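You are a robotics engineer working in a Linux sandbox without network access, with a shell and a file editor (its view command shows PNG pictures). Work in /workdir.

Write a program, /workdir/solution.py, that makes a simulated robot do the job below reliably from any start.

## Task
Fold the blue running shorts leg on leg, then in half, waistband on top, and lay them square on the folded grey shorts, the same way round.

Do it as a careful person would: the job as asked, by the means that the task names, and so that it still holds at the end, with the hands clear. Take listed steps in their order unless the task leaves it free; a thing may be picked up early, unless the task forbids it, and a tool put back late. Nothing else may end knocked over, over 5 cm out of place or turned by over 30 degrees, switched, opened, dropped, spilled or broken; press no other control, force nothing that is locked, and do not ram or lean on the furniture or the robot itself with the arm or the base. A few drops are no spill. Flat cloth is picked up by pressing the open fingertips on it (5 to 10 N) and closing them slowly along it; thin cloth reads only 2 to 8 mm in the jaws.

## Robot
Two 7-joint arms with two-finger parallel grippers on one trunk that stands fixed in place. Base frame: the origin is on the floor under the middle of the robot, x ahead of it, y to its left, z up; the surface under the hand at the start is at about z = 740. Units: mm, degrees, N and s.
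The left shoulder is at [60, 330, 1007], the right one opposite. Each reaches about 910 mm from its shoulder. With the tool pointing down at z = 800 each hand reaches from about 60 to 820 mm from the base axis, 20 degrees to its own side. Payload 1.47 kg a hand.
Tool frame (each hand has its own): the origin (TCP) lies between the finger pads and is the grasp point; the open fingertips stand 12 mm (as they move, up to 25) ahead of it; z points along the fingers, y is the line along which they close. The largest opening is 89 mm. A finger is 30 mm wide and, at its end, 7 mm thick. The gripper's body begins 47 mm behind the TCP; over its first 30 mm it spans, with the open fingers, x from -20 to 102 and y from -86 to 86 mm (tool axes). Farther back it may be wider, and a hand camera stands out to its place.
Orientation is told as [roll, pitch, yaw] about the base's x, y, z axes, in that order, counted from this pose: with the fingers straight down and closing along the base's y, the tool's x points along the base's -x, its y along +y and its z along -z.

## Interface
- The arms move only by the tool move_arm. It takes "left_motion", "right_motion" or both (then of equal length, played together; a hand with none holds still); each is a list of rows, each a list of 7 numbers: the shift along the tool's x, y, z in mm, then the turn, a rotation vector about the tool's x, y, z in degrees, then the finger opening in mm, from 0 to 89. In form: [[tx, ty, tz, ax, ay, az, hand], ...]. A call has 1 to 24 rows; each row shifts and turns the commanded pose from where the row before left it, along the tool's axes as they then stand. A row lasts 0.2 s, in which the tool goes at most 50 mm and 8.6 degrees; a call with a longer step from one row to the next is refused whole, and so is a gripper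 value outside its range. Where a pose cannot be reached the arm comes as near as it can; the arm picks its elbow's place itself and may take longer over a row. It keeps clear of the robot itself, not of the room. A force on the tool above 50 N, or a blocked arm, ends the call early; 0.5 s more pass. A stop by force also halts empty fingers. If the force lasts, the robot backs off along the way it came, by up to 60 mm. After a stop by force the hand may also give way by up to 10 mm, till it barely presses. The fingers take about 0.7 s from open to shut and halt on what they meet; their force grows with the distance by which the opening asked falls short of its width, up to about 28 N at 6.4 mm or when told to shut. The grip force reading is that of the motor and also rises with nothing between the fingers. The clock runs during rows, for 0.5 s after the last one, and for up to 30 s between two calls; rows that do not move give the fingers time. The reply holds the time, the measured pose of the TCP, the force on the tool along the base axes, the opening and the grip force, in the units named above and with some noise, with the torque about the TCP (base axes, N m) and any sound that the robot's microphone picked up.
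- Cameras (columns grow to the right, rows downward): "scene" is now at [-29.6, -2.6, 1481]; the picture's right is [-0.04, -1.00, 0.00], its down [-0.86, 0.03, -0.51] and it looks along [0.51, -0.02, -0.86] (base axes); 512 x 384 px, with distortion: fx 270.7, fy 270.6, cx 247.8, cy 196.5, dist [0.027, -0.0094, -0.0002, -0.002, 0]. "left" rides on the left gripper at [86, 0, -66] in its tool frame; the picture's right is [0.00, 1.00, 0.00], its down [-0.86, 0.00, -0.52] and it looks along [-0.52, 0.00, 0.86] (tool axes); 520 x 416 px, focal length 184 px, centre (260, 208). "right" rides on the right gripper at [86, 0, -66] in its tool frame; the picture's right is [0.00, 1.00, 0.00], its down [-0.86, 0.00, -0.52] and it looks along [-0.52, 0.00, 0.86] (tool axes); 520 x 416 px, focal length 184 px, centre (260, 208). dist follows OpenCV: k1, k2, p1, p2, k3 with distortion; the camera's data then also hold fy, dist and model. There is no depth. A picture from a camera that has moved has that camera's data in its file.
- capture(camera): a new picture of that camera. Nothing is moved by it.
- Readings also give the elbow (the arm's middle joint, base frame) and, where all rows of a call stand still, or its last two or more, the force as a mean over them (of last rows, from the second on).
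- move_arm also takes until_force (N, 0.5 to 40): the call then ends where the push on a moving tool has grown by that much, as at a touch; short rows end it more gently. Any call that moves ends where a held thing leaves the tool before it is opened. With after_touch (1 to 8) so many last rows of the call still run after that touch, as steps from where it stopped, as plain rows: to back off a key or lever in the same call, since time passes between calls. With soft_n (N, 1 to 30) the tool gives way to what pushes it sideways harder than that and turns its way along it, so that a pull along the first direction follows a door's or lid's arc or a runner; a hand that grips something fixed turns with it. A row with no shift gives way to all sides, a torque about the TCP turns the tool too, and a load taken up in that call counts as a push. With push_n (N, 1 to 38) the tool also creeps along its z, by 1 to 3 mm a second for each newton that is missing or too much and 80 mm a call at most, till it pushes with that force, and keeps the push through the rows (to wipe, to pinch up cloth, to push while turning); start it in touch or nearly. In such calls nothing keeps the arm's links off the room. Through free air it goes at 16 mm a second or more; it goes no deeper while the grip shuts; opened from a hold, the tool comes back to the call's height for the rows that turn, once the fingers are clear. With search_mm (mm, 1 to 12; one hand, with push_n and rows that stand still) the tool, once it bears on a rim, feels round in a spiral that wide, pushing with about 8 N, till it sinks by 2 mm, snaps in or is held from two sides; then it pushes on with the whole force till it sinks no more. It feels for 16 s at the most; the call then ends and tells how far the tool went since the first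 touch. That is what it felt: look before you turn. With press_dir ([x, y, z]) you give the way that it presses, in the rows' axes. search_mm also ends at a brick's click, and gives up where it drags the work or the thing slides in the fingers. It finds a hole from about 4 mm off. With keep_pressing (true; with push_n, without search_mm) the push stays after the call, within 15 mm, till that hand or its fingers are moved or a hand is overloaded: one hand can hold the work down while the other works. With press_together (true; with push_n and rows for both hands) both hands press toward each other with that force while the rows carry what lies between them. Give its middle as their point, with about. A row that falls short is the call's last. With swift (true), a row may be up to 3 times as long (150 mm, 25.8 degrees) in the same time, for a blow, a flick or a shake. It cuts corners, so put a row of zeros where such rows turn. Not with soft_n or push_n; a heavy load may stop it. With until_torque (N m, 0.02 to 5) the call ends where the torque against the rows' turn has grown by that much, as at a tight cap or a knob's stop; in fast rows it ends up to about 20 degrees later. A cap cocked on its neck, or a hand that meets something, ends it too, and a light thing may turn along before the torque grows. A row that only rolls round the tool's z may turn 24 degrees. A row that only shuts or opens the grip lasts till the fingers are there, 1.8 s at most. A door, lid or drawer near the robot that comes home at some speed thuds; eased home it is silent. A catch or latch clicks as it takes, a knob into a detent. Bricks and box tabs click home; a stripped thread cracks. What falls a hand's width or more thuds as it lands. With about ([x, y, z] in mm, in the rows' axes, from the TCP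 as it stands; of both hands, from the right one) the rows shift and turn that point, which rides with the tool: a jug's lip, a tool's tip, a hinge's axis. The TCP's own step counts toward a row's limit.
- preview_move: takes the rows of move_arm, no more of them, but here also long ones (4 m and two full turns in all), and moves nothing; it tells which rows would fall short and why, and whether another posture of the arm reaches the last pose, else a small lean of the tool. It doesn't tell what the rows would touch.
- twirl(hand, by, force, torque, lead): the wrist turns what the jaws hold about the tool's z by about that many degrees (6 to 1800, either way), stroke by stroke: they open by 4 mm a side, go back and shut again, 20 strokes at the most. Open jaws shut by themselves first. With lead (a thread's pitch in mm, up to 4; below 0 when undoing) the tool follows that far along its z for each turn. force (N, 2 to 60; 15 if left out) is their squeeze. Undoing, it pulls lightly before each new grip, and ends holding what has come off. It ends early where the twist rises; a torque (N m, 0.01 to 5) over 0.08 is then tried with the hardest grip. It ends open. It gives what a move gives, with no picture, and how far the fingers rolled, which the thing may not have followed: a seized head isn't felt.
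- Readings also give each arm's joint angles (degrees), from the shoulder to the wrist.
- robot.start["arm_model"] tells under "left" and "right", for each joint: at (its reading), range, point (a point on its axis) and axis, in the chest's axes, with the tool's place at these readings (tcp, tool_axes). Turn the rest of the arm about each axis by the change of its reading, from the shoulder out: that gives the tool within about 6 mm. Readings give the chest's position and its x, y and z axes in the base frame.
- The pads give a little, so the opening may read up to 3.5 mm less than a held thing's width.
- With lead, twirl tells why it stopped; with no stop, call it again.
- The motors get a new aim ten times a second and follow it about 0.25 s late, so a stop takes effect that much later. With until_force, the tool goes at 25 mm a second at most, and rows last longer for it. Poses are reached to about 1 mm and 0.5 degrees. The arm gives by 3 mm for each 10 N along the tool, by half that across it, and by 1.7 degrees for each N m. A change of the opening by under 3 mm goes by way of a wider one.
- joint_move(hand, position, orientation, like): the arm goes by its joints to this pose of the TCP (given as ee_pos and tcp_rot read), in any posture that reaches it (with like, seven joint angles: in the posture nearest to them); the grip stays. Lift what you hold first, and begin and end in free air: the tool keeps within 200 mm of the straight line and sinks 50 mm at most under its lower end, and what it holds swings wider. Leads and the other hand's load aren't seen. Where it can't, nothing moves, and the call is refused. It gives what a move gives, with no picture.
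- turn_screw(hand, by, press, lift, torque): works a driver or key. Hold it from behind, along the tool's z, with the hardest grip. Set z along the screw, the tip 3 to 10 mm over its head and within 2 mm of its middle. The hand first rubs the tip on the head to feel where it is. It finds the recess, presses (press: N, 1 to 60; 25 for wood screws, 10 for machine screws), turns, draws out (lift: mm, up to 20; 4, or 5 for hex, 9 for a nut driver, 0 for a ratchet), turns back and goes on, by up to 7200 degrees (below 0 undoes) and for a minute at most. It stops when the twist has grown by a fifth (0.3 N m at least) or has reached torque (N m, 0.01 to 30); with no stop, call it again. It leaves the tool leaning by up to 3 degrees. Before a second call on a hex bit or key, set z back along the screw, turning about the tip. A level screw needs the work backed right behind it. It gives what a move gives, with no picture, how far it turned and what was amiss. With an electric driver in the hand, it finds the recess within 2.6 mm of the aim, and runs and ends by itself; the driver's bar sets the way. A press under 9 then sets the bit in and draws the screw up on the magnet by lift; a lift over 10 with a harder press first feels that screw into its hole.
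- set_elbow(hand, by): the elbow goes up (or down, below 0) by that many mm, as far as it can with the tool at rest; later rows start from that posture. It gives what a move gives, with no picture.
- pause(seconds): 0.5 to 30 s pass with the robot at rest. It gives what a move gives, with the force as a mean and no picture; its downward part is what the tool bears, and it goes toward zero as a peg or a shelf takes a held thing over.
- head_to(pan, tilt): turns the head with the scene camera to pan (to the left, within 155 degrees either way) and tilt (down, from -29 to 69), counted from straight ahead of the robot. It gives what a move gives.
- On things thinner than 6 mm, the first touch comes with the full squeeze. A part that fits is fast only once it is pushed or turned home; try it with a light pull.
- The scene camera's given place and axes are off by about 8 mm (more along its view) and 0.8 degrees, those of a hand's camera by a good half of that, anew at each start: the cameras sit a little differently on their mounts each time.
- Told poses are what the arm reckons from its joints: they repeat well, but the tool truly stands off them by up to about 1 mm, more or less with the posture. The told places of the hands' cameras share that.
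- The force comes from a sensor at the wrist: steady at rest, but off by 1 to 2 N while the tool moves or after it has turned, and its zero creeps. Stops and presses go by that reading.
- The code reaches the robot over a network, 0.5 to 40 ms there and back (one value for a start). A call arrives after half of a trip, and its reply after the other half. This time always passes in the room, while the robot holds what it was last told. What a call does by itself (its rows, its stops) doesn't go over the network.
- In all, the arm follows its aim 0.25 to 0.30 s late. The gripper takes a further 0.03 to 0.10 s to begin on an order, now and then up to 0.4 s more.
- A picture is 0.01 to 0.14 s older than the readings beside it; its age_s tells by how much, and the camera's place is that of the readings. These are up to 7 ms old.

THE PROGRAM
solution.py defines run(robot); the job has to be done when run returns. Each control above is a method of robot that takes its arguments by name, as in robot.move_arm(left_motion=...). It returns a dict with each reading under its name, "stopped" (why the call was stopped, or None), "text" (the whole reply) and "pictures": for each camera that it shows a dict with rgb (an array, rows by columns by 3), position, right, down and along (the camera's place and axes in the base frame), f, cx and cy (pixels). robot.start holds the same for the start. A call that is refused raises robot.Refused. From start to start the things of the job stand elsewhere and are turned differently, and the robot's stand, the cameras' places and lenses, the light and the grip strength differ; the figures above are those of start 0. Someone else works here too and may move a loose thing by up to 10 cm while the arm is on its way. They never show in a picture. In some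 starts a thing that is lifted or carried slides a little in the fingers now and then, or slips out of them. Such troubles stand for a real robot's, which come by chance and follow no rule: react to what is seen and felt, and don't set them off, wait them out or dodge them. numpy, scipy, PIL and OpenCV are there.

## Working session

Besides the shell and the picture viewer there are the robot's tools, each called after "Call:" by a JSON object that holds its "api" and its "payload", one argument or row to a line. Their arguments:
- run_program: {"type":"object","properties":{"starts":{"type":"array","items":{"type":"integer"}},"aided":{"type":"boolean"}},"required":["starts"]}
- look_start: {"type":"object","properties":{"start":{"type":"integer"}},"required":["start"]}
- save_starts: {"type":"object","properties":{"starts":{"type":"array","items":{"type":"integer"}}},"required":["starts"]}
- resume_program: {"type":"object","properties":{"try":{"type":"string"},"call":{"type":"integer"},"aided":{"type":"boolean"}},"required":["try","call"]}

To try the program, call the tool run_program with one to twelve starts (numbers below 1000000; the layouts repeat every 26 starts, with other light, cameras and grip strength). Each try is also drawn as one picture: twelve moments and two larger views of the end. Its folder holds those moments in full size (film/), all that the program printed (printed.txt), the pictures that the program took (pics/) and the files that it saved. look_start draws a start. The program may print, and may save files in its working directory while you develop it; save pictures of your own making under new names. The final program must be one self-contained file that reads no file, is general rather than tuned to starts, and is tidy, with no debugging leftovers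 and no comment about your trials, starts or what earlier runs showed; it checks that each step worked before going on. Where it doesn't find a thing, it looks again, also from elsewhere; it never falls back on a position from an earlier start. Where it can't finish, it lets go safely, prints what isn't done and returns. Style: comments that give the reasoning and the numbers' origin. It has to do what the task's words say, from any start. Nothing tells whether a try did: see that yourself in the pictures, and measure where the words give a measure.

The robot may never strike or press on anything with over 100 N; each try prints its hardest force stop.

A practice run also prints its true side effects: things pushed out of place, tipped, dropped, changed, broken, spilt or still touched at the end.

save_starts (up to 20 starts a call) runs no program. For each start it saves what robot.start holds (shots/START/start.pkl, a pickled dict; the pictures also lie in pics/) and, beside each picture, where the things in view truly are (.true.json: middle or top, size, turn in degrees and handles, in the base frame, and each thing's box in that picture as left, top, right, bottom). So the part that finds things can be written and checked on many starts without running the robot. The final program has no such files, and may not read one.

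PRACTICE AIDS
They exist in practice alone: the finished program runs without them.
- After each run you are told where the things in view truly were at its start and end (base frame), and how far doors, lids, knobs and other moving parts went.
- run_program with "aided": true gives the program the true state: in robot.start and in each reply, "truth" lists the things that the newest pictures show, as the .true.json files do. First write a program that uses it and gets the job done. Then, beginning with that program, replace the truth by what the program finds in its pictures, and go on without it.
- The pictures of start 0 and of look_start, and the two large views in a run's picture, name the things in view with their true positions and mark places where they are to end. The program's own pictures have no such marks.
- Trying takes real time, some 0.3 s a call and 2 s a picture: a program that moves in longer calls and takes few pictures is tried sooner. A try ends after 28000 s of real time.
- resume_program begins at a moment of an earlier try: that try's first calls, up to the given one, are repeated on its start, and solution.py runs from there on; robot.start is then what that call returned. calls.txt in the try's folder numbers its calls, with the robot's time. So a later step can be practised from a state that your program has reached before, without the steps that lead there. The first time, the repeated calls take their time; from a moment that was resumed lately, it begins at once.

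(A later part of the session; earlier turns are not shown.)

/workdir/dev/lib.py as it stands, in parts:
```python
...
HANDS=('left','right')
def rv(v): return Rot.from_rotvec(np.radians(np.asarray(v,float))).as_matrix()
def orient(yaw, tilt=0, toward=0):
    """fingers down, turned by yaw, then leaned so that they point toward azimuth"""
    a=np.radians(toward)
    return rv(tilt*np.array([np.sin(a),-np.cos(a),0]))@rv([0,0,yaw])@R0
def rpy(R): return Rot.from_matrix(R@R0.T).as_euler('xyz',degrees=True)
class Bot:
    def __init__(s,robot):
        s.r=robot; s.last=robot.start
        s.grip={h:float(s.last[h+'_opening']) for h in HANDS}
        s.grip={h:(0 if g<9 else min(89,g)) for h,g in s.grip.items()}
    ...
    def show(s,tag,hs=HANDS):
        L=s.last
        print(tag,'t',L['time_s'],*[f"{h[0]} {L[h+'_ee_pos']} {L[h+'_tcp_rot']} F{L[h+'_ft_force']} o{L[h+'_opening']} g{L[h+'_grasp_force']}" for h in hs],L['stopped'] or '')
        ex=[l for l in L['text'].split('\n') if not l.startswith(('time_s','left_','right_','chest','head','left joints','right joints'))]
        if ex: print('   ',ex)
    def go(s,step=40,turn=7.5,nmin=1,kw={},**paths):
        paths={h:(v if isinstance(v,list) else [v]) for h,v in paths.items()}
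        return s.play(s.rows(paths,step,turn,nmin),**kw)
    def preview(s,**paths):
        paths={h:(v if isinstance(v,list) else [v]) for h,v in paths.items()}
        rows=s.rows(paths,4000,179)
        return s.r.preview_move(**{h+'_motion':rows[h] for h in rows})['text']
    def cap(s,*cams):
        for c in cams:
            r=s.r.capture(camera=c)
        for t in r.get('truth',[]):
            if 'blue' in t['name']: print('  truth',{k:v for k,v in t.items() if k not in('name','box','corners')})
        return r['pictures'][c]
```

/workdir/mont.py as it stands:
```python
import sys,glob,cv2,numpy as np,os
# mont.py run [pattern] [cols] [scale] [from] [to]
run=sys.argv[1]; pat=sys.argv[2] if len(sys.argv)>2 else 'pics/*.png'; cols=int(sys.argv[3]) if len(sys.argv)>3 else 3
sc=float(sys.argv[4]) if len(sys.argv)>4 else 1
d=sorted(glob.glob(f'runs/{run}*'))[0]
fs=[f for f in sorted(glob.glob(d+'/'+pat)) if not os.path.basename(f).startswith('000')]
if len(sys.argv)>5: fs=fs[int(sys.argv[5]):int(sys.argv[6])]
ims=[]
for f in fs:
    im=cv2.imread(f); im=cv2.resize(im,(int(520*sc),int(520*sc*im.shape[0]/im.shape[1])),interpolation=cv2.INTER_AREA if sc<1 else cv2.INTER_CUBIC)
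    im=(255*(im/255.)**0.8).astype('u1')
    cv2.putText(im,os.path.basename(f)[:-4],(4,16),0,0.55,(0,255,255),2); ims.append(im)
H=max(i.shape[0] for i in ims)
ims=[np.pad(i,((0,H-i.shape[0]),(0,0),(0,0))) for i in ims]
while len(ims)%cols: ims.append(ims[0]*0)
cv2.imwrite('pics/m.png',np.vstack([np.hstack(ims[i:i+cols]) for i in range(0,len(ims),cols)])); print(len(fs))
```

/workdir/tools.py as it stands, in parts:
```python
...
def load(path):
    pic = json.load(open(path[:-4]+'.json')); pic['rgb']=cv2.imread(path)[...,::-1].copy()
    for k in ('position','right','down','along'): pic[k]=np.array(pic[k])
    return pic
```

View /workdir/pics/m.png

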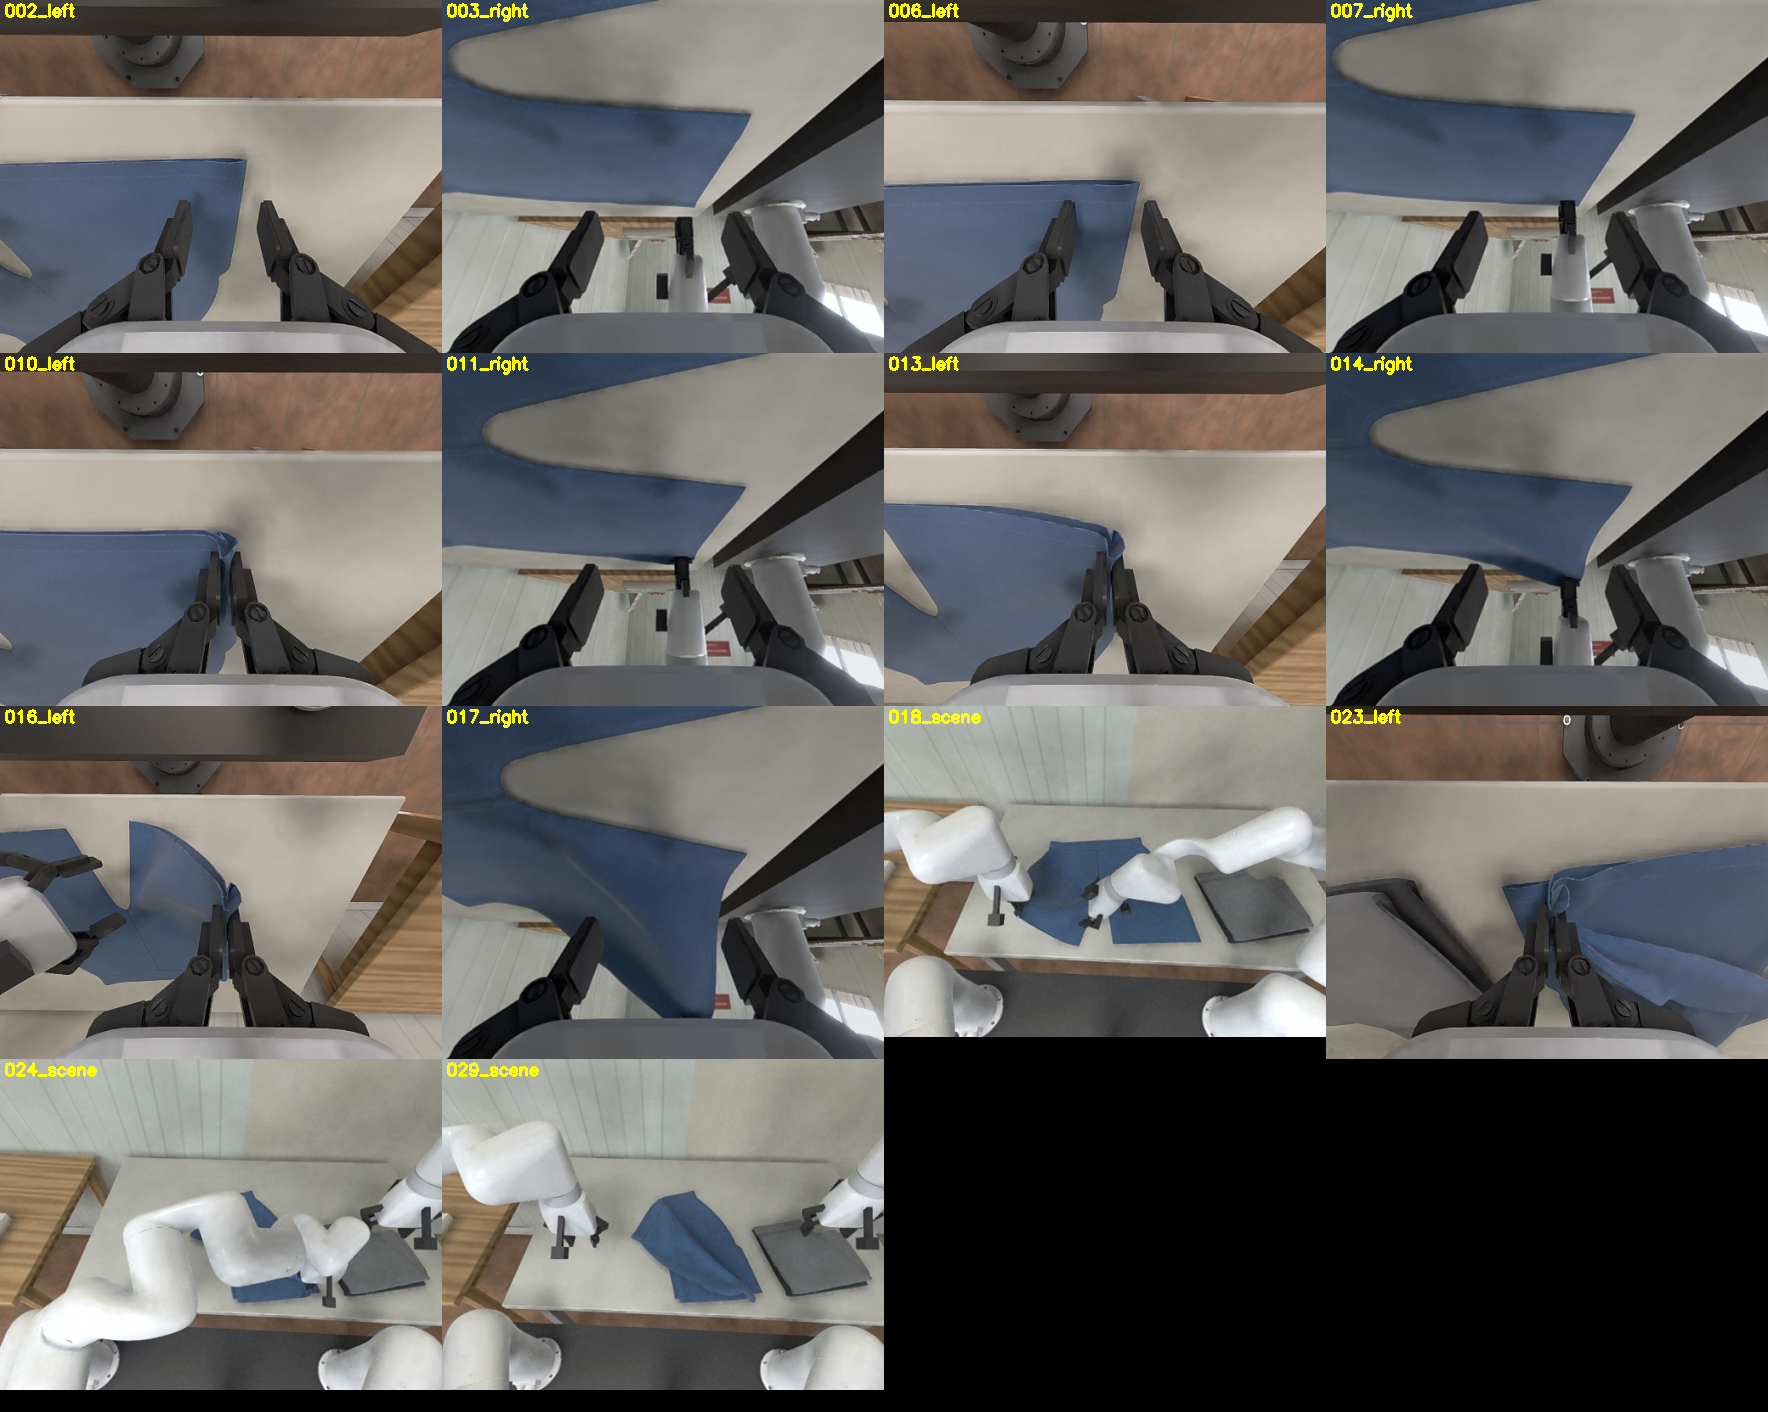

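```bash
cd /workdir; cat > dev/kin.py <<'EOF'
class Arm:
    def __init__(s,start,h):
        m=start['arm_model'][h]
        C=np.array(start['chest axes'],float).T; c=np.array(start['chest position'],float)
        s.at=np.array(m['at']); s.range=np.array(m['range'])
        s.axis=np.array(m['axis'])@C.T; s.axis/=np.linalg.norm(s.axis,axis=1)[:,None]
        s.point=np.array(m['point'])@C.T+c
        s.tcp=C@np.array(m['tcp'])+c; s.R=C@np.array(m['tool_axes']).T
    def fk(s,q):
        R=np.eye(3); t=np.zeros(3); pts=[]; ax=[]
        for a,p,d in zip(s.axis,s.point,np.asarray(q)-s.at):
            pts.append(R@p+t); ax.append(R@a)
            Q=rv(a*d); t=R@(p-Q@p)+t; R=R@Q
        return R@s.tcp+t, R@s.R, np.array(pts), np.array(ax)
    def ik(s,p,R,q0,j3=None,it=150):
        q=np.array(q0,float)
        for _ in range(it):
            t,Q,pts,ax=s.fk(q)
            e=np.r_[(p-t)/300,Rot.from_matrix(R@Q.T).as_rotvec()]
            J=np.vstack([np.cross(ax,t-pts).T/300,ax.T])
            if j3 is not None:
                e=np.r_[e,0.1*np.radians(j3-q[2])]; J=np.vstack([J,0.1*np.eye(7)[2]])
            d=np.degrees(np.linalg.solve(J.T@J+1e-3*np.eye(7),J.T@e))
            q=np.clip(q+d*min(1,15/max(abs(d).max(),1e-9)),s.range[:,0]+2,s.range[:,1]-2)
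            if abs(d).max()<.01: break
        t,Q,_,_=s.fk(q)
        return q,np.linalg.norm(t-p)
def stretch(h,p,R):
    S=np.array([60,330 if h=='left' else -330,1007.]); z=R[:,2]
    d=np.asarray(p)-247*z-S; a=d@z
    return np.hypot(a,np.linalg.norm(d-a*z)-76)
EOF
cat > /tmp/k.py <<'EOF'
exec(open('dev/lib.py').read()); exec(open('dev/kin.py').read())
import pickle
np.set_printoptions(precision=1,suppress=True,linewidth=200)
st=pickle.load(open('shots/4/start.pkl','rb'))
A={h:Arm(st,h) for h in HANDS}
for h in HANDS:
    t,R,pts,ax=A[h].fk(np.zeros(7)); print(h,t,R,pts,ax,sep='\n')
def T(h,p,R,j3=0):
    a=np.degrees(np.arctan2(p[1]-(330 if h=='left' else -330),p[0]-60))*(1 if h=='right' else -1)
    best=None
    for j7 in (-150,-60,60,150):
        q,e=A[h].ik(np.array(p,float),R,[a,20,0,90,0,70,j7],j3)
        if best is None or e+ abs(q[6])*.001<best[1]+abs(best[0][6])*.001: best=q,e
    q,e=best
    print(h,p,'q',q,'err %.1f'%e,'stretch %.0f'%stretch(h,p,R),'elbow',A[h].fk(q)[2][3])
T('right',[285,300,765],orient(0))
T('right',[285,300,765],orient(180))
T('right',[285,400,765],orient(0,12,70))
T('right',[295,-180,780],orient(0))
T('left',[715,197,765],orient(0))
T('left',[715,97,765],orient(0))
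T('left',[725,-60,780],orient(0,30,0))
T('right',[480,-50,765],orient(90))
T('right',[480,-50,765],orient(-90))
T('right',[340,-560,800],orient(90))
T('right',[340,-560,800],orient(-90))
EOF
python3 /tmp/k.py
```

```text
left
[ -41.   330.1 1889.5]
[[-1. -0.  0.]
 [ 0. -1. -0.]
 [ 0. -0.  1.]]
[[  60.1  330.  1007.1]
 [  60.1  330.  1007.1]
 [  60.1  330.  1300.1]
 [ 112.6  330.  1300.1]
 [  35.1  330.  1642.6]
 [  35.1  330.  1642.6]
 [ -40.9  330.  1739.7]]
[[ 0.  0. -1.]
 [ 0.  1.  0.]
 [-0. -0. -1.]
 [ 0.  1. -0.]
 [-0.  0. -1.]
 [ 0.  1.  0.]
 [-0.  0. -1.]]
right
[ -41.  -330.  1889.4]
[[-1. -0.  0.]
 [ 0. -1. -0.]
 [ 0. -0.  1.]]
[[  59.9 -330.  1007.1]
 [  59.9 -330.  1007.1]
 [  59.9 -330.  1300.1]
 [ 112.5 -330.  1300.1]
 [  35.1 -330.  1642.6]
 [  35.1 -330.  1642.6]
 [ -41.  -330.  1739.6]]
[[ 0.  0.  1.]
 [ 0.  1.  0.]
 [ 0.  0.  1.]
 [ 0.  1.  0.]
 [ 0. -0.  1.]
 [ 0.  1.  0.]
 [ 0. -0.  1.]]
right [285, 300, 765] q [  70.4   53.2    0.    71.     0.    55.8 -109.7] err 0.0 stretch 593 elbow [ 149.4  -79.3 1140.3]
right [285, 300, 765] q [70.4 53.2  0.  71.   0.  55.8 70.3] err 0.0 stretch 593 elbow [ 149.4  -79.3 1140.3]
right [285, 400, 765] q [  73.    70.2    0.    43.4   -0.8   54.4 -106.6] err 0.0 stretch 638 elbow [ 145.6  -49.3 1056.9]
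right [295, -180, 780] q [  32.6  -12.5    0.   167.5    0.    25.  -147.5] err 0.0 stretch 204 elbow [  49.9 -336.3 1304.6]
left [715, 197, 765] q [  11.5   53.1    0.    71.3   -0.    55.6 -168.5] err 0.0 stretch 592 elbow [ 320.6  277.1 1141.2]
left [715, 97, 765] q [  19.6   60.4    0.    57.9   -0.    61.7 -160.4] err 0.0 stretch 619 elbow [ 324.7  235.9 1106. ]
left [725, -60, 780] q [  32.9   59.3   -0.    66.7  -30.9   31.9 -123.8] err 0.0 stretch 599 elbow [ 294.2  178.5 1111.4]
right [480, -50, 765] q [ 33.7  25.   -0.  120.6   0.   34.4 123.7] err 0.0 stretch 429 elbow [ 202.5 -234.9 1250.5]
right [480, -50, 765] q [ 33.7  25.   -0.  120.6   0.   34.4 -56.3] err 0.0 stretch 429 elbow [ 202.4 -235.  1250.5]
right [340, -560, 800] q [-39.3  -1.6   0.  150.8   0.   30.8  50.6] err 0.0 stretch 289 elbow [  94.4 -358.3 1301.4]
right [340, -560, 800] q [ -39.4   -1.5   -0.   150.8    0.    30.8 -129.4] err 0.0 stretch 289 elbow [  94.4 -358.4 1301.4]
```

```bash
cd /workdir; cat >> dev/lib.py <<'EOF'
    def jm(s,h,p,R,j3=0):
        if not hasattr(s,'arms'): s.arms={k:Arm(s.r.start,k) for k in HANDS} if 'arm_model' in s.r.start else None
        a=np.degrees(np.arctan2(p[1]-(330 if h=='left' else -330),p[0]-60))*(1 if h=='right' else -1)
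        sol=[s.arms[h].ik(np.array(p,float),R,[a,20,0,90,0,70,j7],j3) for j7 in (-120,0,120)]
        q=min(sol,key=lambda x:x[1]+abs(x[0][6])*.001)[0]
        t=time.time()
        s.last=s.r.joint_move(hand=h,position=[float(v) for v in p],orientation=[float(v) for v in rpy(R)],like=[float(v) for v in q])
        s.show('jm %.0fs'%(time.time()-t),[h]); print('   like',np.round(q))
    def pinch(s,h,p,R,o=46,n=6,push=7,z0=None):
        s.go(**{h:([p[0],p[1],z0 or p[2]+15],R,o)})
        s.go(**{h:([p[0],p[1],p[2]-20],R)},step=10,kw=dict(until_force=4))
        s.go(**{h:(None,None,0)},nmin=n,kw=dict(push_n=push))
EOF
sed -i "s/g{L\[h+'_grasp_force'\]}\"/g{L[h+'_grasp_force']} q{[round(v) for v in L[h+'_joint angles']]}\"/" dev/lib.py
sed -i "s/if ex: print('   ',ex)/if ex and not L['stopped']: print('   ',ex)/; s/L\['stopped'\] or '')/(L['stopped'] or '')[:75])/" dev/lib.py
cat > dev/e2.py <<'EOF'
def run(robot):
    b=Bot(robot)
    b.go(left=([480,480,1000],orient(0),46),right=([430,-100,1000],None,46))
    b.jm('right',[287,301,850],orient(2))
    b.pinch('right',[287,301,765],orient(2))
    b.go(right=([287,296,790],orient(2,35,92)))
    b.jm('left',[713,200,850],orient(182))
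    b.pinch('left',[713,200,765],orient(182))
    b.cap('left','right')
    a=np.array([np.cos(np.radians(2)),np.sin(np.radians(2)),0]); l=np.array([-a[1],a[0],0]); Z=np.array([0,0,1.])
    c=np.array([503,110,742.])
    def P(al,la,h): return c+a*al+l*la+Z*h
    H,W=-205,216; rH,rW=290,178
    L=[(P(W,rW-100-5,50),orient(182)),(P(W,rW-10,70),orient(182))]
    R=[(P(H,rH-100-5,70),orient(2,35,92)),(P(H,rH-15,100),orient(2,35,92))]
    b.go(left=L,right=R,step=25)
    b.cap('scene')
    L=[];R=[]
    for t in (45,67,90,113,135,155,170):
        s_,c_=np.sin(np.radians(t)),np.cos(np.radians(t)); f=(t-20)/150
        L.append((P(W,rW*c_*.97,28+rW*s_*.85),orient(182,30*f,2)))
        R.append((P(H,rH*c_*.97,28+rH*s_*.85),orient(2,35*(1-f),92)))
    print(b.preview(left=L,right=R))
    b.go(left=L[:3],right=R[:3],step=30)
    b.cap('scene','left','right')
    b.go(left=L[3:]+[(P(W,-rW,32),orient(182,30,2))],right=R[3:]+[(P(H,-rH,35),orient(2))],step=30)
    b.cap('scene','left','right')
    b.go(left=(None,None,46),right=(None,None,46),nmin=2)
    b.go(left=(P(W,-rW,110),),right=(P(H,-rH,110),))
    b.cap('left','right')
    b.go(left=([480,420,1000],orient(182)),right=([400,-350,1000],))
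    b.cap('scene','left','right')
EOF
cat dev/lib.py dev/kin.py dev/e2.py > solution.py
```

```text
(no output)
```

Call:
{"api": "run_program", "payload": {
  "starts": [4],
  "aided": true
}}

```text
start 4: the program ran to its end; ended at 39 s after 31 calls; force stops 0; side effects: none; picture: runs/006_start4/film.png
truly, at the start (base frame, mm): blue running shorts middle [503.0, 10.0, 743.0], its own corners (two of the hem, then the upper outer ends) [[254.0, 319.0, 746.0], [276.0, -315.0, 746.0], [751.0, -180.0, 747.0], [737.0, 212.0, 751.0]], the middle of its top edge [745.0, 18.0, 742.0], 100% lying open; folded grey shorts middle [442.0, -521.0, 764.0], turned -75.0 degrees; folded black shorts middle [435.0, -517.0, 748.0], turned -78.0 degrees
truly, at the end (base frame, mm): blue running shorts middle [515.0, -33.0, 746.0], its own corners (two of the hem, then the upper outer ends) [[288.0, -210.0, 753.0], [281.0, -204.0, 742.0], [752.0, -68.0, 742.0], [755.0, -77.0, 760.0]], the middle of its top edge [747.0, 107.0, 760.0], 53% lying open; folded grey shorts middle [442.0, -521.0, 764.0], turned -75.0 degrees; folded black shorts middle [435.0, -517.0, 748.0], turned -78.0 degrees
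 202.0, 751.0]], 'lies_open': 0.99, 'neck': [741.0, 38.0, 742.0]}
9s t 23.4 l [712.2, 285.9, 807.1] [0.1, 0.0, -177.6] F[-0.9, 0.1, -0.4] o7.7 g24.1 q[4, 46, -1, 76, 1, 58, 6] r [288.8, 377.2, 842.2] [35.0, 0.0, 2.2] F[0.3, 0.0, -0.5] o2.4 g25.7 q[55, 46, 20, 88, 5, 16, -121] 
  truth {'centre': [502.0, 121.0, 750.0], 'top_z': 831.0, 'own_corners': [[260.0, 391.0, 822.0], [283.0, -209.0, 744.0], [751.0, -62.0, 746.0], [729.0, 289.0, 789.0]], 'lies_open': 0.96, 'neck': [741.0, 133.0, 742.0]}
every row is in reach
11s t 26.7 l [719.1, 117.5, 920.0] [-0.2, 13.8, -178.0] F[-0.2, 0.4, -0.2] o7.7 g23.4 q[20, 37, -1, 76, -6, 54, 24] r [297.1, 102.8, 1016.4] [18.7, 0.3, 1.8] F[0.1, -0.1, -0.8] o2.4 g26.1 q[39, -8, 17, 122, 17, 51, -134] 
  truth {'centre': [508.0, 53.0, 794.0], 'top_z': 1006.0, 'own_corners': [[269.0, 110.0, 994.0], [281.0, -204.0, 745.0], [752.0, -65.0, 745.0], [740.0, 120.0, 906.0]], 'lies_open': 0.59, 'neck': [746.0, 127.0, 742.0]}
14s t 30.6 l [723.9, -62.3, 778.6] [-0.1, 30.2, -178.3] F[-1.2, 0.3, 4.6] o4.8 g16.7 q[40, 60, -11, 66, -18, 31, 52] r [310.6, -186.3, 779.7] [0.0, -0.5, 2.1] F[1.1, 0.3, 5.5] o2.4 g25.6 q[27, -11, 4, 166, 1, 24, -153] 
  truth {'centre': [515.0, -31.0, 747.0], 'top_z': 782.0, 'own_corners': [[283.0, -182.0, 759.0], [281.0, -205.0, 742.0], [753.0, -67.0, 742.0], [748.0, -61.0, 769.0]], 'lies_open': 0.49, 'neck': [747.0, 103.0, 761.0]}
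12s t 33.9 l [723.1, -62.1, 779.4] [-0.1, 30.2, -178.3] F[0.6, -0.3, 0.5] o45.5 g0.0 q[40, 60, -11, 67, -18, 31, 52] r [311.4, -187.0, 780.9] [0.0, -0.5, 2.1] F[0.2, -0.1, 0.2] o46.4 g0.1 q[27, -11, 4, 166, 1, 25, -153] 
3s t 35.0 l [725.6, -58.7, 847.1] [-0.1, 30.1, -178.3] F[0.5, -0.3, 0.2] o45.5 g0.1 q[40, 53, -10, 67, -17, 36, 49] r [306.4, -186.6, 848.7] [0.0, -0.6, 2.1] F[0.2, -0.1, 0.3] o46.4 g0.1 q[28, -26, 3, 164, 2, 42, -153] 
  truth {'centre': [515.0, -33.0, 746.0], 'top_z': 771.0, 'own_corners': [[288.0, -210.0, 752.0], [281.0, -204.0, 742.0], [752.0, -68.0, 742.0], [755.0, -77.0, 760.0]], 'lies_open': 0.53, 'neck': [747.0, 107.0, 760.0]}
3s t 38.5 l [479.7, 419.6, 1000.9] [0.2, 0.2, -178.0] F[0.0, -0.1, 0.0] o45.5 g0.1 q[7, -10, -18, 121, -3, 68, -8] r [401.4, -349.8, 999.2] [0.0, -0.5, 2.0] F[0.1, -0.3, -0.1] o46.4 g0.0 q[22, -29, -21, 137, -11, 70, -175] 
  truth {'centre': [515.0, -33.0, 746.0], 'top_z': 771.0, 'own_corners': [[288.0, -210.0, 753.0], [281.0, -204.0, 742.0], [752.0, -68.0, 742.0], [755.0, -77.0, 760.0]], 'lies_open': 0.53, 'neck': [747.0, 107.0, 760.0]}
```

```bash
cd /workdir; cat runs/006*/printed.txt | cut -c1-330;  python3 mont.py 006 'pics/*.png' 4 0.85
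```

```text
1s t 1.8 l [480.0, 480.3, 1000.4] [0.0, 0.0, -0.2] F[0.3, -0.2, 0.1] o46.4 g0.1 q[74, -42, -73, 115, -40, 82, -168] r [429.5, -99.5, 999.9] [-0.1, 0.0, -0.1] F[0.2, -0.1, -0.1] o46.4 g0.0 q[87, -12, -51, 120, -10, 69, -139] 
jm 1s t 3.8 r [287.0, 301.2, 849.5] [-0.3, -0.1, 2.1] F[-0.2, 0.1, -0.2] o46.4 g0.0 q[69, 48, 2, 67, -1, 66, -111] 
   like [  70.   47.    0.   67.    0.   66. -112.]
0s t 4.7 r [287.1, 301.2, 781.3] [0.4, -0.1, 2.1] F[0.4, 0.4, 0.6] o46.4 g0.1 q[69, 52, 2, 71, -2, 57, -111] 
3s t 6.2 r [287.2, 301.2, 767.6] [0.5, -0.1, 2.1] F[0.1, -0.1, 0.9] o46.4 g0.1 q[68, 53, 2, 71, -2, 56, -111] stopped in row 3 (right hand): the force on the tool changed by as much as 
10s t 9.0 r [287.3, 301.9, 769.1] [0.1, -0.1, 1.8] F[0.7, -1.0, 2.3] o15.2 g1.2 q[69, 53, 3, 70, -3, 56, -110] stopped in row 4 (right hand): the held thing left the tool; the commanded 
7s t 10.7 r [286.6, 295.6, 789.1] [35.1, 0.0, 1.7] F[0.3, -0.6, -0.8] o2.4 g25.7 q[45, 42, 26, 109, 9, 1, -130] 
jm 15s t 15.0 l [713.1, 200.1, 849.9] [-0.2, 0.0, -178.0] F[-0.5, -0.9, 0.8] o46.4 g0.1 q[11, 46, 0, 69, 0, 65, 13] 
   like [11. 46. -0. 69.  0. 65. 13.]
4s t 16.1 l [712.8, 199.6, 779.8] [0.2, 0.1, -178.1] F[-0.4, -0.7, 0.1] o46.4 g0.1 q[11, 51, 0, 73, 0, 56, 13] 
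5s t 17.6 l [712.8, 199.6, 766.9] [0.3, 0.2, -178.1] F[0.1, 0.1, 1.3] o46.4 g0.2 q[11, 52, 0, 73, 0, 55, 13] stopped in row 3 (left hand): the force on the tool changed by as much as w
12s t 20.8 l [714.2, 198.6, 768.0] [0.2, 0.2, -178.2] F[-1.0, -1.1, 6.9] o7.9 g25.1 q[11, 52, 0, 72, 0, 55, 13] 
  truth {'centre': [501.0, 27.0, 743.0], 'top_z': 779.0, 'own_corners': [[258.0, 310.0, 769.0], [278.0, -302.0, 744.0], [750.0, -158.0, 746.0], [731.0, 202.0, 751.0]], 'lies_open': 0.99, 'neck': [741.0, 38.0, 742.0]}
9s t 23.4 l [712.2, 285.9, 807.1] [0.1, 0.0, -177.6] F[-0.9, 0.1, -0.4] o7.7 g24.1 q[4, 46, -1, 76, 1, 58, 6] r [288.8, 377.2, 842.2] [35.0, 0.0, 2.2] F[0.3, 0.0, -0.5] o2.4 g25.7 q[55, 46, 20, 88, 5, 16, -121] 
  truth {'centre': [502.0, 121.0, 750.0], 'top_z': 831.0, 'own_corners': [[260.0, 391.0, 822.0], [283.0, -209.0, 744.0], [751.0, -62.0, 746.0], [729.0, 289.0, 789.0]], 'lies_open': 0.96, 'neck': [741.0, 133.0, 742.0]}
every row is in reach
11s t 26.7 l [719.1, 117.5, 920.0] [-0.2, 13.8, -178.0] F[-0.2, 0.4, -0.2] o7.7 g23.4 q[20, 37, -1, 76, -6, 54, 24] r [297.1, 102.8, 1016.4] [18.7, 0.3, 1.8] F[0.1, -0.1, -0.8] o2.4 g26.1 q[39, -8, 17, 122, 17, 51, -134] 
  truth {'centre': [508.0, 53.0, 794.0], 'top_z': 1006.0, 'own_corners': [[269.0, 110.0, 994.0], [281.0, -204.0, 745.0], [752.0, -65.0, 745.0], [740.0, 120.0, 906.0]], 'lies_open': 0.59, 'neck': [746.0, 127.0, 742.0]}
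14s t 30.6 l [723.9, -62.3, 778.6] [-0.1, 30.2, -178.3] F[-1.2, 0.3, 4.6] o4.8 g16.7 q[40, 60, -11, 66, -18, 31, 52] r [310.6, -186.3, 779.7] [0.0, -0.5, 2.1] F[1.1, 0.3, 5.5] o2.4 g25.6 q[27, -11, 4, 166, 1, 24, -153] 
  truth {'centre': [515.0, -31.0, 747.0], 'top_z': 782.0, 'own_corners': [[283.0, -182.0, 759.0], [281.0, -205.0, 742.0], [753.0, -67.0, 742.0], [748.0, -61.0, 769.0]], 'lies_open': 0.49, 'neck': [747.0, 103.0, 761.0]}
12s t 33.9 l [723.1, -62.1, 779.4] [-0.1, 30.2, -178.3] F[0.6, -0.3, 0.5] o45.5 g0.0 q[40, 60, -11, 67, -18, 31, 52] r [311.4, -187.0, 780.9] [0.0, -0.5, 2.1] F[0.2, -0.1, 0.2] o46.4 g0.1 q[27, -11, 4, 166, 1, 25, -153] 
3s t 35.0 l [725.6, -58.7, 847.1] [-0.1, 30.1, -178.3] F[0.5, -0.3, 0.2] o45.5 g0.1 q[40, 53, -10, 67, -17, 36, 49] r [306.4, -186.6, 848.7] [0.0, -0.6, 2.1] F[0.2, -0.1, 0.3] o46.4 g0.1 q[28, -26, 3, 164, 2, 42, -153] 
  truth {'centre': [515.0, -33.0, 746.0], 'top_z': 771.0, 'own_corners': [[288.0, -210.0, 752.0], [281.0, -204.0, 742.0], [752.0, -68.0, 742.0], [755.0, -77.0, 760.0]], 'lies_open': 0.53, 'neck': [747.0, 107.0, 760.0]}
3s t 38.5 l [479.7, 419.6, 1000.9] [0.2, 0.2, -178.0] F[0.0, -0.1, 0.0] o45.5 g0.1 q[7, -10, -18, 121, -3, 68, -8] r [401.4, -349.8, 999.2] [0.0, -0.5, 2.0] F[0.1, -0.3, -0.1] o46.4 g0.0 q[22, -29, -21, 137, -11, 70, -175] 
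  truth {'centre': [515.0, -33.0, 746.0], 'top_z': 771.0, 'own_corners': [[288.0, -210.0, 753.0], [281.0, -204.0, 742.0], [752.0, -68.0, 742.0], [755.0, -77.0, 760.0]], 'lies_open': 0.53, 'neck': [747.0, 107.0, 760.0]}
14
```

View /workdir/pics/m.png

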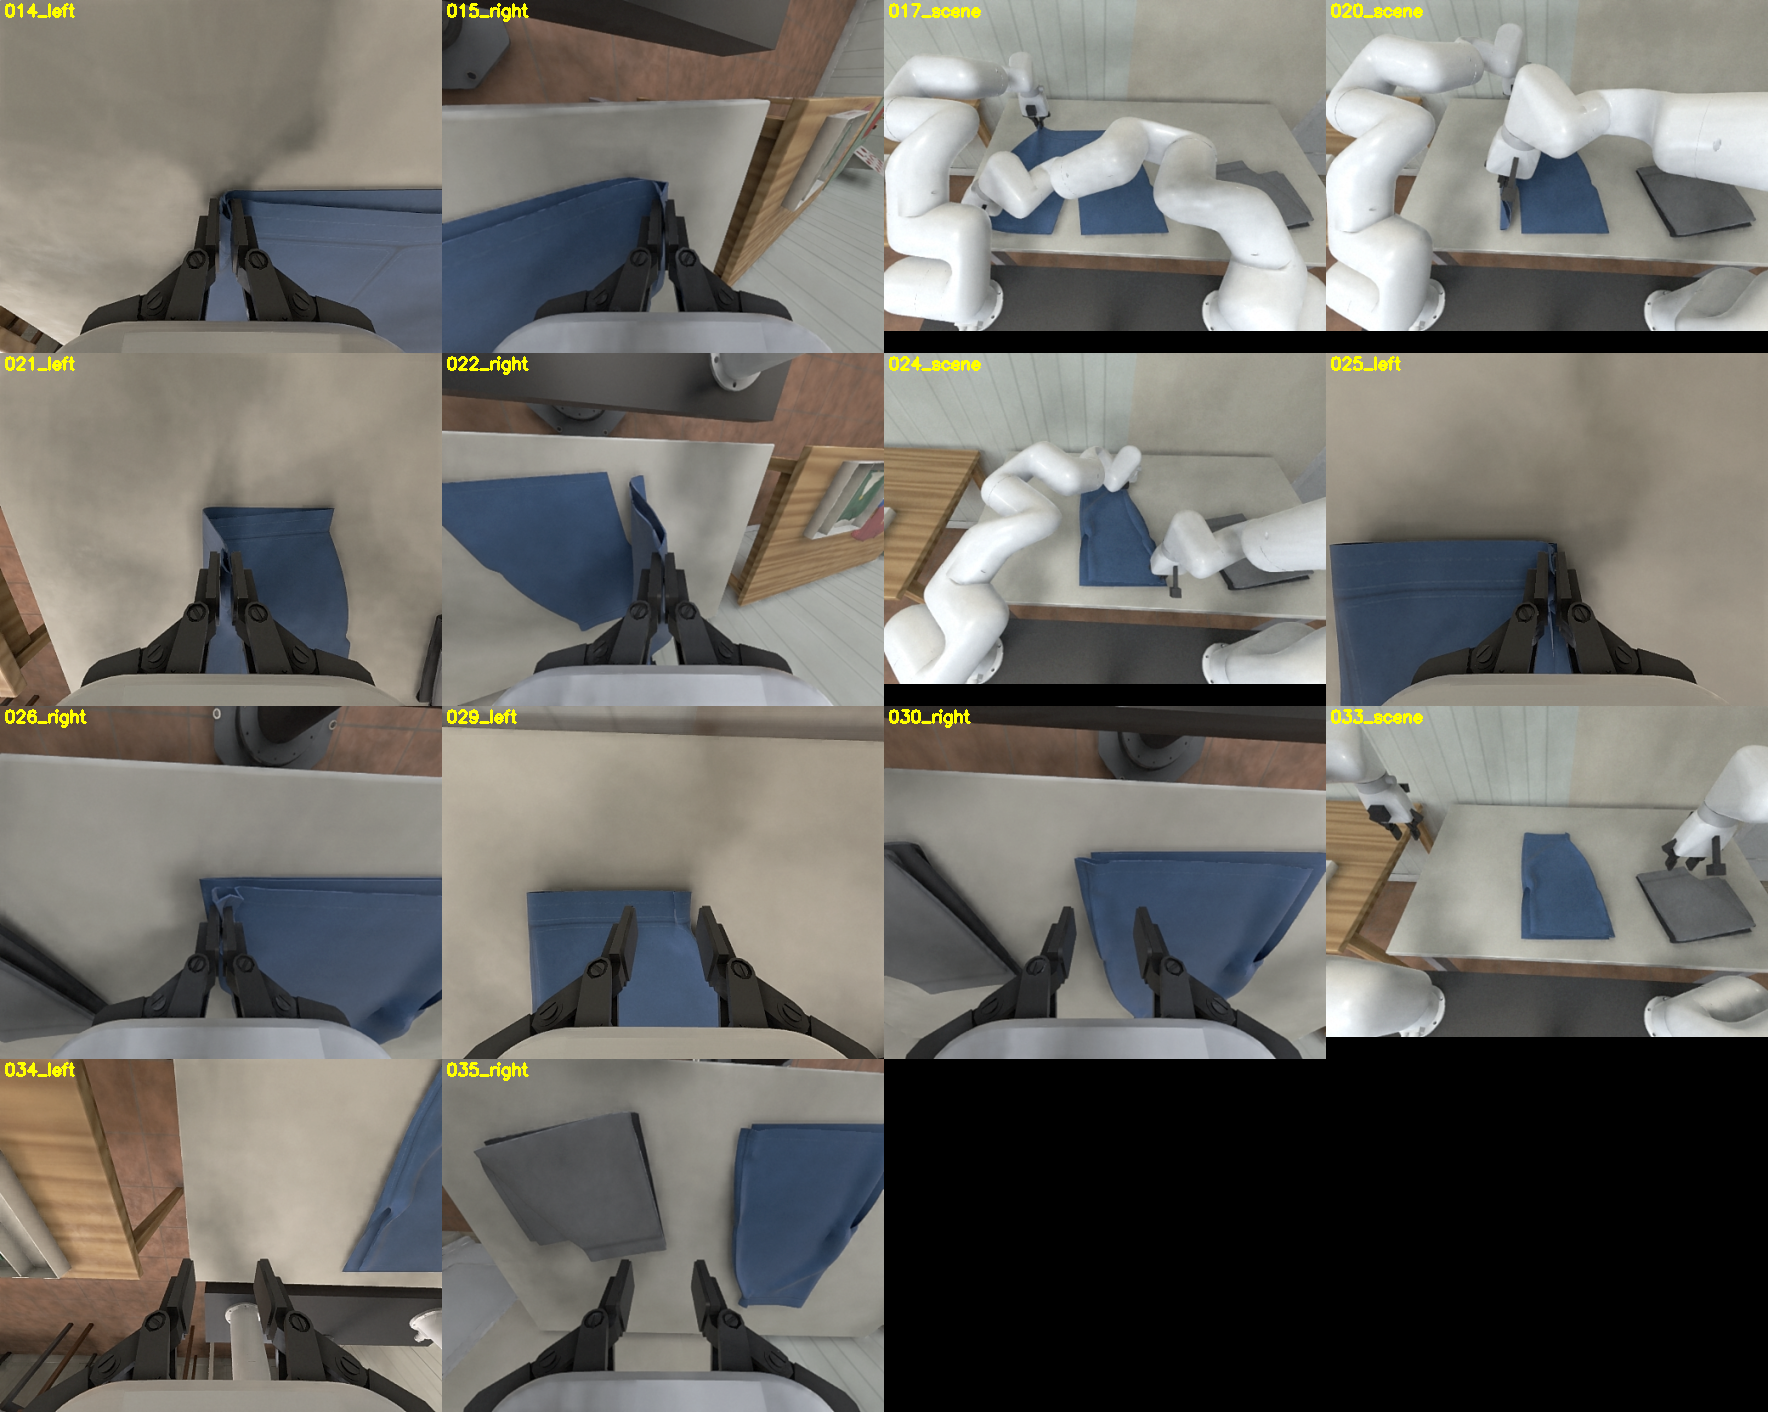

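```bash
cd /workdir; tail -8 runs/006*/calls.txt; python3 - <<'EOF'
import pickle
st=pickle.load(open('shots/4/start.pkl','rb'))
open('dev/model.py','w').write('MODEL='+repr({k:st[k] for k in ('arm_model','chest axes','chest position')})+'\n')
s=open('dev/lib.py').read()
s=s.replace("s.arms={k:Arm(s.r.start,k) for k in HANDS} if 'arm_model' in s.r.start else None","s.arms={k:Arm(MODEL,k) for k in HANDS}")
s=s.replace("s.r=robot; s.last=robot.start","s.r=robot; s.last=robot.start if 'left_ee_pos' in robot.start else robot.pause(seconds=0.5)")
s=s.replace("""        s.go(**{h:(None,None,0)},nmin=n,kw=dict(push_n=push))
""","""        s.go(**{h:(None,None,0)},nmin=n,kw=dict(push_n=push))
        for i in range(3):
            if not s.last['stopped']: break
            s.grip[h]=s.last[h+'_opening']
            s.go(**{h:(None,None,0)},nmin=max(1,int(s.grip[h]/8)),kw=dict(push_n=push))
""")
open('dev/lib.py','w').write(s)
EOF
cat > dev/e3.py <<'EOF'
def run(robot):
    b=Bot(robot)
    b.jm('left',[480,330,900],orient(90,75,-90))
    b.go(right=([480,-34,850],orient(92),60))
    b.pinch('right',[480,-34,772],orient(92),o=60,n=7,z0=795)
    b.cap('left','right')
    b.go(right=([480,-34,830],),step=15)
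    b.cap('left','right')
    b.go(right=([480,-34,930],),step=25)
    b.cap('left','scene')
    b.go(right=([480,-34,1090],),step=25)
    b.cap('left','right','scene')
    # pile centre 442,-521, axis 15 deg
    a=np.array([np.cos(np.radians(15)),np.sin(np.radians(15)),0]); l=np.array([-a[1],a[0],0]); Z=np.array([0,0,1.])
    c=np.array([442,-521,772.])
    def P(al,la,h): return c+a*al+l*la+Z*h
    b.go(right=(P(110,14,320),orient(105)),left=([480,-50,900],),step=30)
    b.cap('left','scene')
    b.go(right=[(P(90,14,240),),(P(30,14,170),)],step=25)
    b.cap('left','scene')
    b.go(right=[(P(-50,14,110),orient(105,20,15)),(P(-125,14,45),orient(105,45,15))],step=25)
    b.cap('left','right','scene')
    b.go(right=(None,None,35),nmin=2)
    b.go(right=(P(-170,14,85),),step=20)
    b.cap('left','right')
    b.go(right=([420,-520,1000],orient(0),89))
    b.cap('left','right','scene')
EOF
cat dev/lib.py dev/model.py dev/kin.py dev/e3.py > solution.py
```

```text
24 33.9 s move_arm
25 35.0 s move_arm
26 35.1 s capture
27 35.1 s capture
28 38.5 s move_arm
29 38.5 s capture
30 38.5 s capture
31 38.6 s capture
```

Call:
{"api": "resume_program", "payload": {
  "try": "006_start4",
  "call": 28,
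  "aided": true
}}

```text
start 4: the program ran to its end; ended at 68 s after 37 calls; force stops 0; side effects: none; picture: runs/007_start4/film.png
truly, at the start (base frame, mm): blue running shorts middle [503.0, 10.0, 743.0], its own corners (two of the hem, then the upper outer ends) [[254.0, 319.0, 746.0], [276.0, -315.0, 746.0], [751.0, -180.0, 747.0], [737.0, 212.0, 751.0]], the middle of its top edge [745.0, 18.0, 742.0], 100% lying open; folded grey shorts middle [442.0, -521.0, 764.0], turned -75.0 degrees; folded black shorts middle [435.0, -517.0, 748.0], turned -78.0 degrees
truly, at the end (base frame, mm): blue running shorts middle [515.0, -33.0, 746.0], its own corners (two of the hem, then the upper outer ends) [[288.0, -210.0, 753.0], [281.0, -204.0, 742.0], [752.0, -68.0, 742.0], [755.0, -77.0, 760.0]], the middle of its top edge [747.0, 107.0, 760.0], 53% lying open; folded grey shorts middle [442.0, -521.0, 764.0], turned -75.0 degrees; folded black shorts middle [435.0, -517.0, 748.0], turned -78.0 degrees
], [281.0, -204.0, 742.0], [752.0, -68.0, 742.0], [755.0, -77.0, 760.0]], 'lies_open': 0.53, 'neck': [747.0, 107.0, 760.0]}
1s t 57.4 r [478.3, -60.0, 1075.1] [0.2, -0.2, 76.0] F[-0.6, -0.2, -0.1] o0.0 g20.9 q[174, -90, -37, 88, -92, 142, -176] 
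    ['right hand out of reach, approached as far as the arm can: row 1 (row 1: joint 1, 7 at its end (1 is at the shoulder); short by 9.0 mm and 0.0 degrees)']
  truth {'centre': [515.0, -33.0, 746.0], 'top_z': 771.0, 'own_corners': [[288.0, -210.0, 753.0], [281.0, -204.0, 742.0], [752.0, -68.0, 742.0], [755.0, -77.0, 760.0]], 'lies_open': 0.53, 'neck': [747.0, 107.0, 760.0]}
1s t 58.2 r [476.1, -75.3, 1066.6] [-0.2, -0.2, 76.4] F[0.0, -0.1, -0.3] o0.0 g21.6 q[169, -90, -40, 91, -88, 140, -175] 
    ['right hand out of reach, approached as far as the arm can: row 1 (row 1: joint 7 at its end (1 is at the shoulder); short by 7.0 mm and 1.0 degrees)']
1s t 59.0 r [451.4, -69.4, 1065.7] [-6.2, -0.1, 76.3] F[-0.1, -0.4, -0.1] o0.0 g20.8 q[166, -88, -43, 100, -86, 137, -171] 
  truth {'centre': [515.0, -33.0, 746.0], 'top_z': 771.0, 'own_corners': [[288.0, -210.0, 753.0], [281.0, -204.0, 742.0], [752.0, -68.0, 742.0], [755.0, -77.0, 760.0]], 'lies_open': 0.53, 'neck': [747.0, 107.0, 760.0]}
1s t 60.5 r [450.9, -69.3, 1065.7] [-6.1, -0.2, 76.4] F[-0.2, -0.1, 0.1] o34.8 g0.0 q[166, -88, -43, 100, -86, 137, -171] 
2s t 63.8 r [368.6, -291.7, 970.7] [-6.3, 0.1, 76.4] F[-0.2, -0.2, 0.1] o34.8 g0.0 q[128, -116, -35, 140, -72, 144, -176] 
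    ['right hand out of reach, approached as far as the arm can: row 14 (row 14: joint 2, 7 at its end (1 is at the shoulder); short by 21.0 mm and 0.0 degrees)']
0s t 64.6 r [366.4, -293.7, 969.5] [-6.3, 0.1, 75.9] F[-0.1, -0.3, -0.1] o34.8 g0.1 q[128, -116, -35, 140, -72, 145, -175] 
    ['right hand out of reach, approached as far as the arm can: row 1 (row 1: joint 2, 7 at its end (1 is at the shoulder); short by 17.0 mm and 0.0 degrees)']
  truth {'centre': [515.0, -33.0, 746.0], 'top_z': 771.0, 'own_corners': [[288.0, -210.0, 753.0], [281.0, -204.0, 742.0], [752.0, -68.0, 742.0], [755.0, -77.0, 760.0]], 'lies_open': 0.53, 'neck': [747.0, 107.0, 760.0]}
2s t 67.4 r [420.8, -519.9, 1000.6] [-0.2, 0.1, 0.1] F[-0.4, 0.7, 0.7] o88.4 g0.0 q[97, -102, -42, 116, -79, 138, -147] 
  truth {'centre': [515.0, -33.0, 746.0], 'top_z': 771.0, 'own_corners': [[288.0, -210.0, 753.0], [281.0, -204.0, 742.0], [752.0, -68.0, 742.0], [755.0, -77.0, 760.0]], 'lies_open': 0.53, 'neck': [747.0, 107.0, 760.0]}
```

```bash
cd /workdir; ls runs; cat runs/007*/printed.txt | cut -c1-330 | head -20;  python3 mont.py 007 'pics/*.png' 5 0.75
```

```text
002_start1
004_start4
005_start4
006_start4
007_start4
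jm 2s t 42.0 l [480.1, 330.7, 899.8] [-0.2, 75.2, 89.6] F[1.7, -0.1, 1.6] o45.5 g0.1 q[-29, 25, -2, 118, 57, 96, -149] 
   like [ -30.   25.   -0.  118.   57.   95. -148.]
2s t 45.1 r [465.6, -88.8, 875.8] [0.2, -0.2, 76.0] F[0.5, -1.2, -0.6] o58.3 g0.1 q[146, -102, -66, 117, -90, 117, -175] 
    ['right hand out of reach, approached as far as the arm can: row 11 (row 11: joint 7 at its end (1 is at the shoulder); short by 8.0 mm and 2.0 degrees)']
1s t 46.4 r [466.0, -89.3, 875.6] [0.3, 0.0, 76.0] F[0.4, -0.7, -0.5] o60.5 g0.0 q[146, -102, -66, 117, -90, 117, -175] 
    ['right hand out of reach, approached as far as the arm can: row 1 (row 1: joint 7 at its end (1 is at the shoulder); short by 33.0 mm and 5.0 degrees)']
0s t 47.2 r [466.0, -88.3, 875.6] [0.3, 0.0, 76.0] F[-0.1, -0.3, 0.0] o60.5 g0.1 q[146, -102, -66, 117, -90, 117, -175] 
    ['right hand out of reach, approached as far as the arm can: row 1 (row 1: joint 7 at its end (1 is at the shoulder); short by 9.0 mm and 1.0 degrees)']
2s t 50.5 r [464.9, -90.0, 862.9] [0.3, 0.0, 76.0] F[0.0, -0.5, -0.1] o0.0 g20.9 q[145, -103, -67, 118, -91, 116, -176] 
  truth {'centre': [515.0, -33.0, 746.0], 'top_z': 771.0, 'own_corners': [[288.0, -210.0, 753.0], [281.0, -204.0, 742.0], [752.0, -68.0, 742.0], [755.0, -77.0, 760.0]], 'lies_open': 0.53, 'neck': [747.0, 107.0, 760.0]}
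1s t 52.2 r [480.8, -33.0, 830.6] [0.2, 0.2, 76.0] F[0.1, -0.4, -0.2] o0.0 g21.5 q[152, -94, -77, 110, -89, 104, -175] 
  truth {'centre': [515.0, -33.0, 746.0], 'top_z': 771.0, 'own_corners': [[288.0, -210.0, 753.0], [281.0, -204.0, 742.0], [752.0, -68.0, 742.0], [755.0, -77.0, 760.0]], 'lies_open': 0.53, 'neck': [747.0, 107.0, 760.0]}
1s t 53.6 r [479.3, -34.1, 930.6] [0.2, 0.0, 76.0] F[-0.1, -0.4, 0.0] o0.0 g21.0 q[155, -86, -68, 104, -80, 111, -175] 
  truth {'centre': [515.0, -33.0, 746.0], 'top_z': 771.0, 'own_corners': [[288.0, -210.0, 753.0], [281.0, -204.0, 742.0], [752.0, -68.0, 742.0], [755.0, -77.0, 760.0]], 'lies_open': 0.53, 'neck': [747.0, 107.0, 760.0]}
2s t 55.7 r [477.7, -34.1, 1078.3] [0.4, 0.0, 76.0] F[-0.2, -0.4, 0.2] o0.0 g21.2 q[175, -86, -41, 83, -91, 139, -176] 
    ['right hand out of reach, approached as far as the arm can: row 7 (row 7: joint 1, 7 at its end (1 is at the shoulder); short by 12.0 mm and 0.0 degrees)']
  truth {'centre': [515.0, -33.0, 746.0], 'top_z': 771.0, 'own_corners': [[288.0, -210.0, 753.0], [281.0, -204.0, 742.0], [752.0, -68.0, 742.0], [755.0, -77.0, 760.0]], 'lies_open': 0.53, 'neck': [747.0, 107.0, 760.0]}
1s t 56.5 r [477.2, -43.6, 1077.7] [0.2, -0.1, 76.0] F[-0.1, -0.5, 0.1] o0.0 g21.3 q[175, -88, -39, 85, -92, 141, -175] l [479.8, 306.8, 899.5] [0.1, 75.1, 90.0] F[1.9, -0.2, 1.4] o45.5 g0.1 q[-27, 23, 0, 120, 59, 94, -148] 
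    ['right hand out of reach, approached as far as the arm can: row 1 (row 1: joint 1, 7 at its end (1 is at the shoulder); short by 19.0 mm and 2.0 degrees)']
  truth {'centre': [515.0, -33.0, 746.0], 'top_z': 771.0, 'own_corners': [[288.0, -210.0, 753.0], [281.0, -204.0, 742.0], [752.0, -68.0, 742.0], [755.0, -77.0, 760.0]], 'lies_open': 0.53, 'neck': [747.0, 107.0, 760.0]}
21
```

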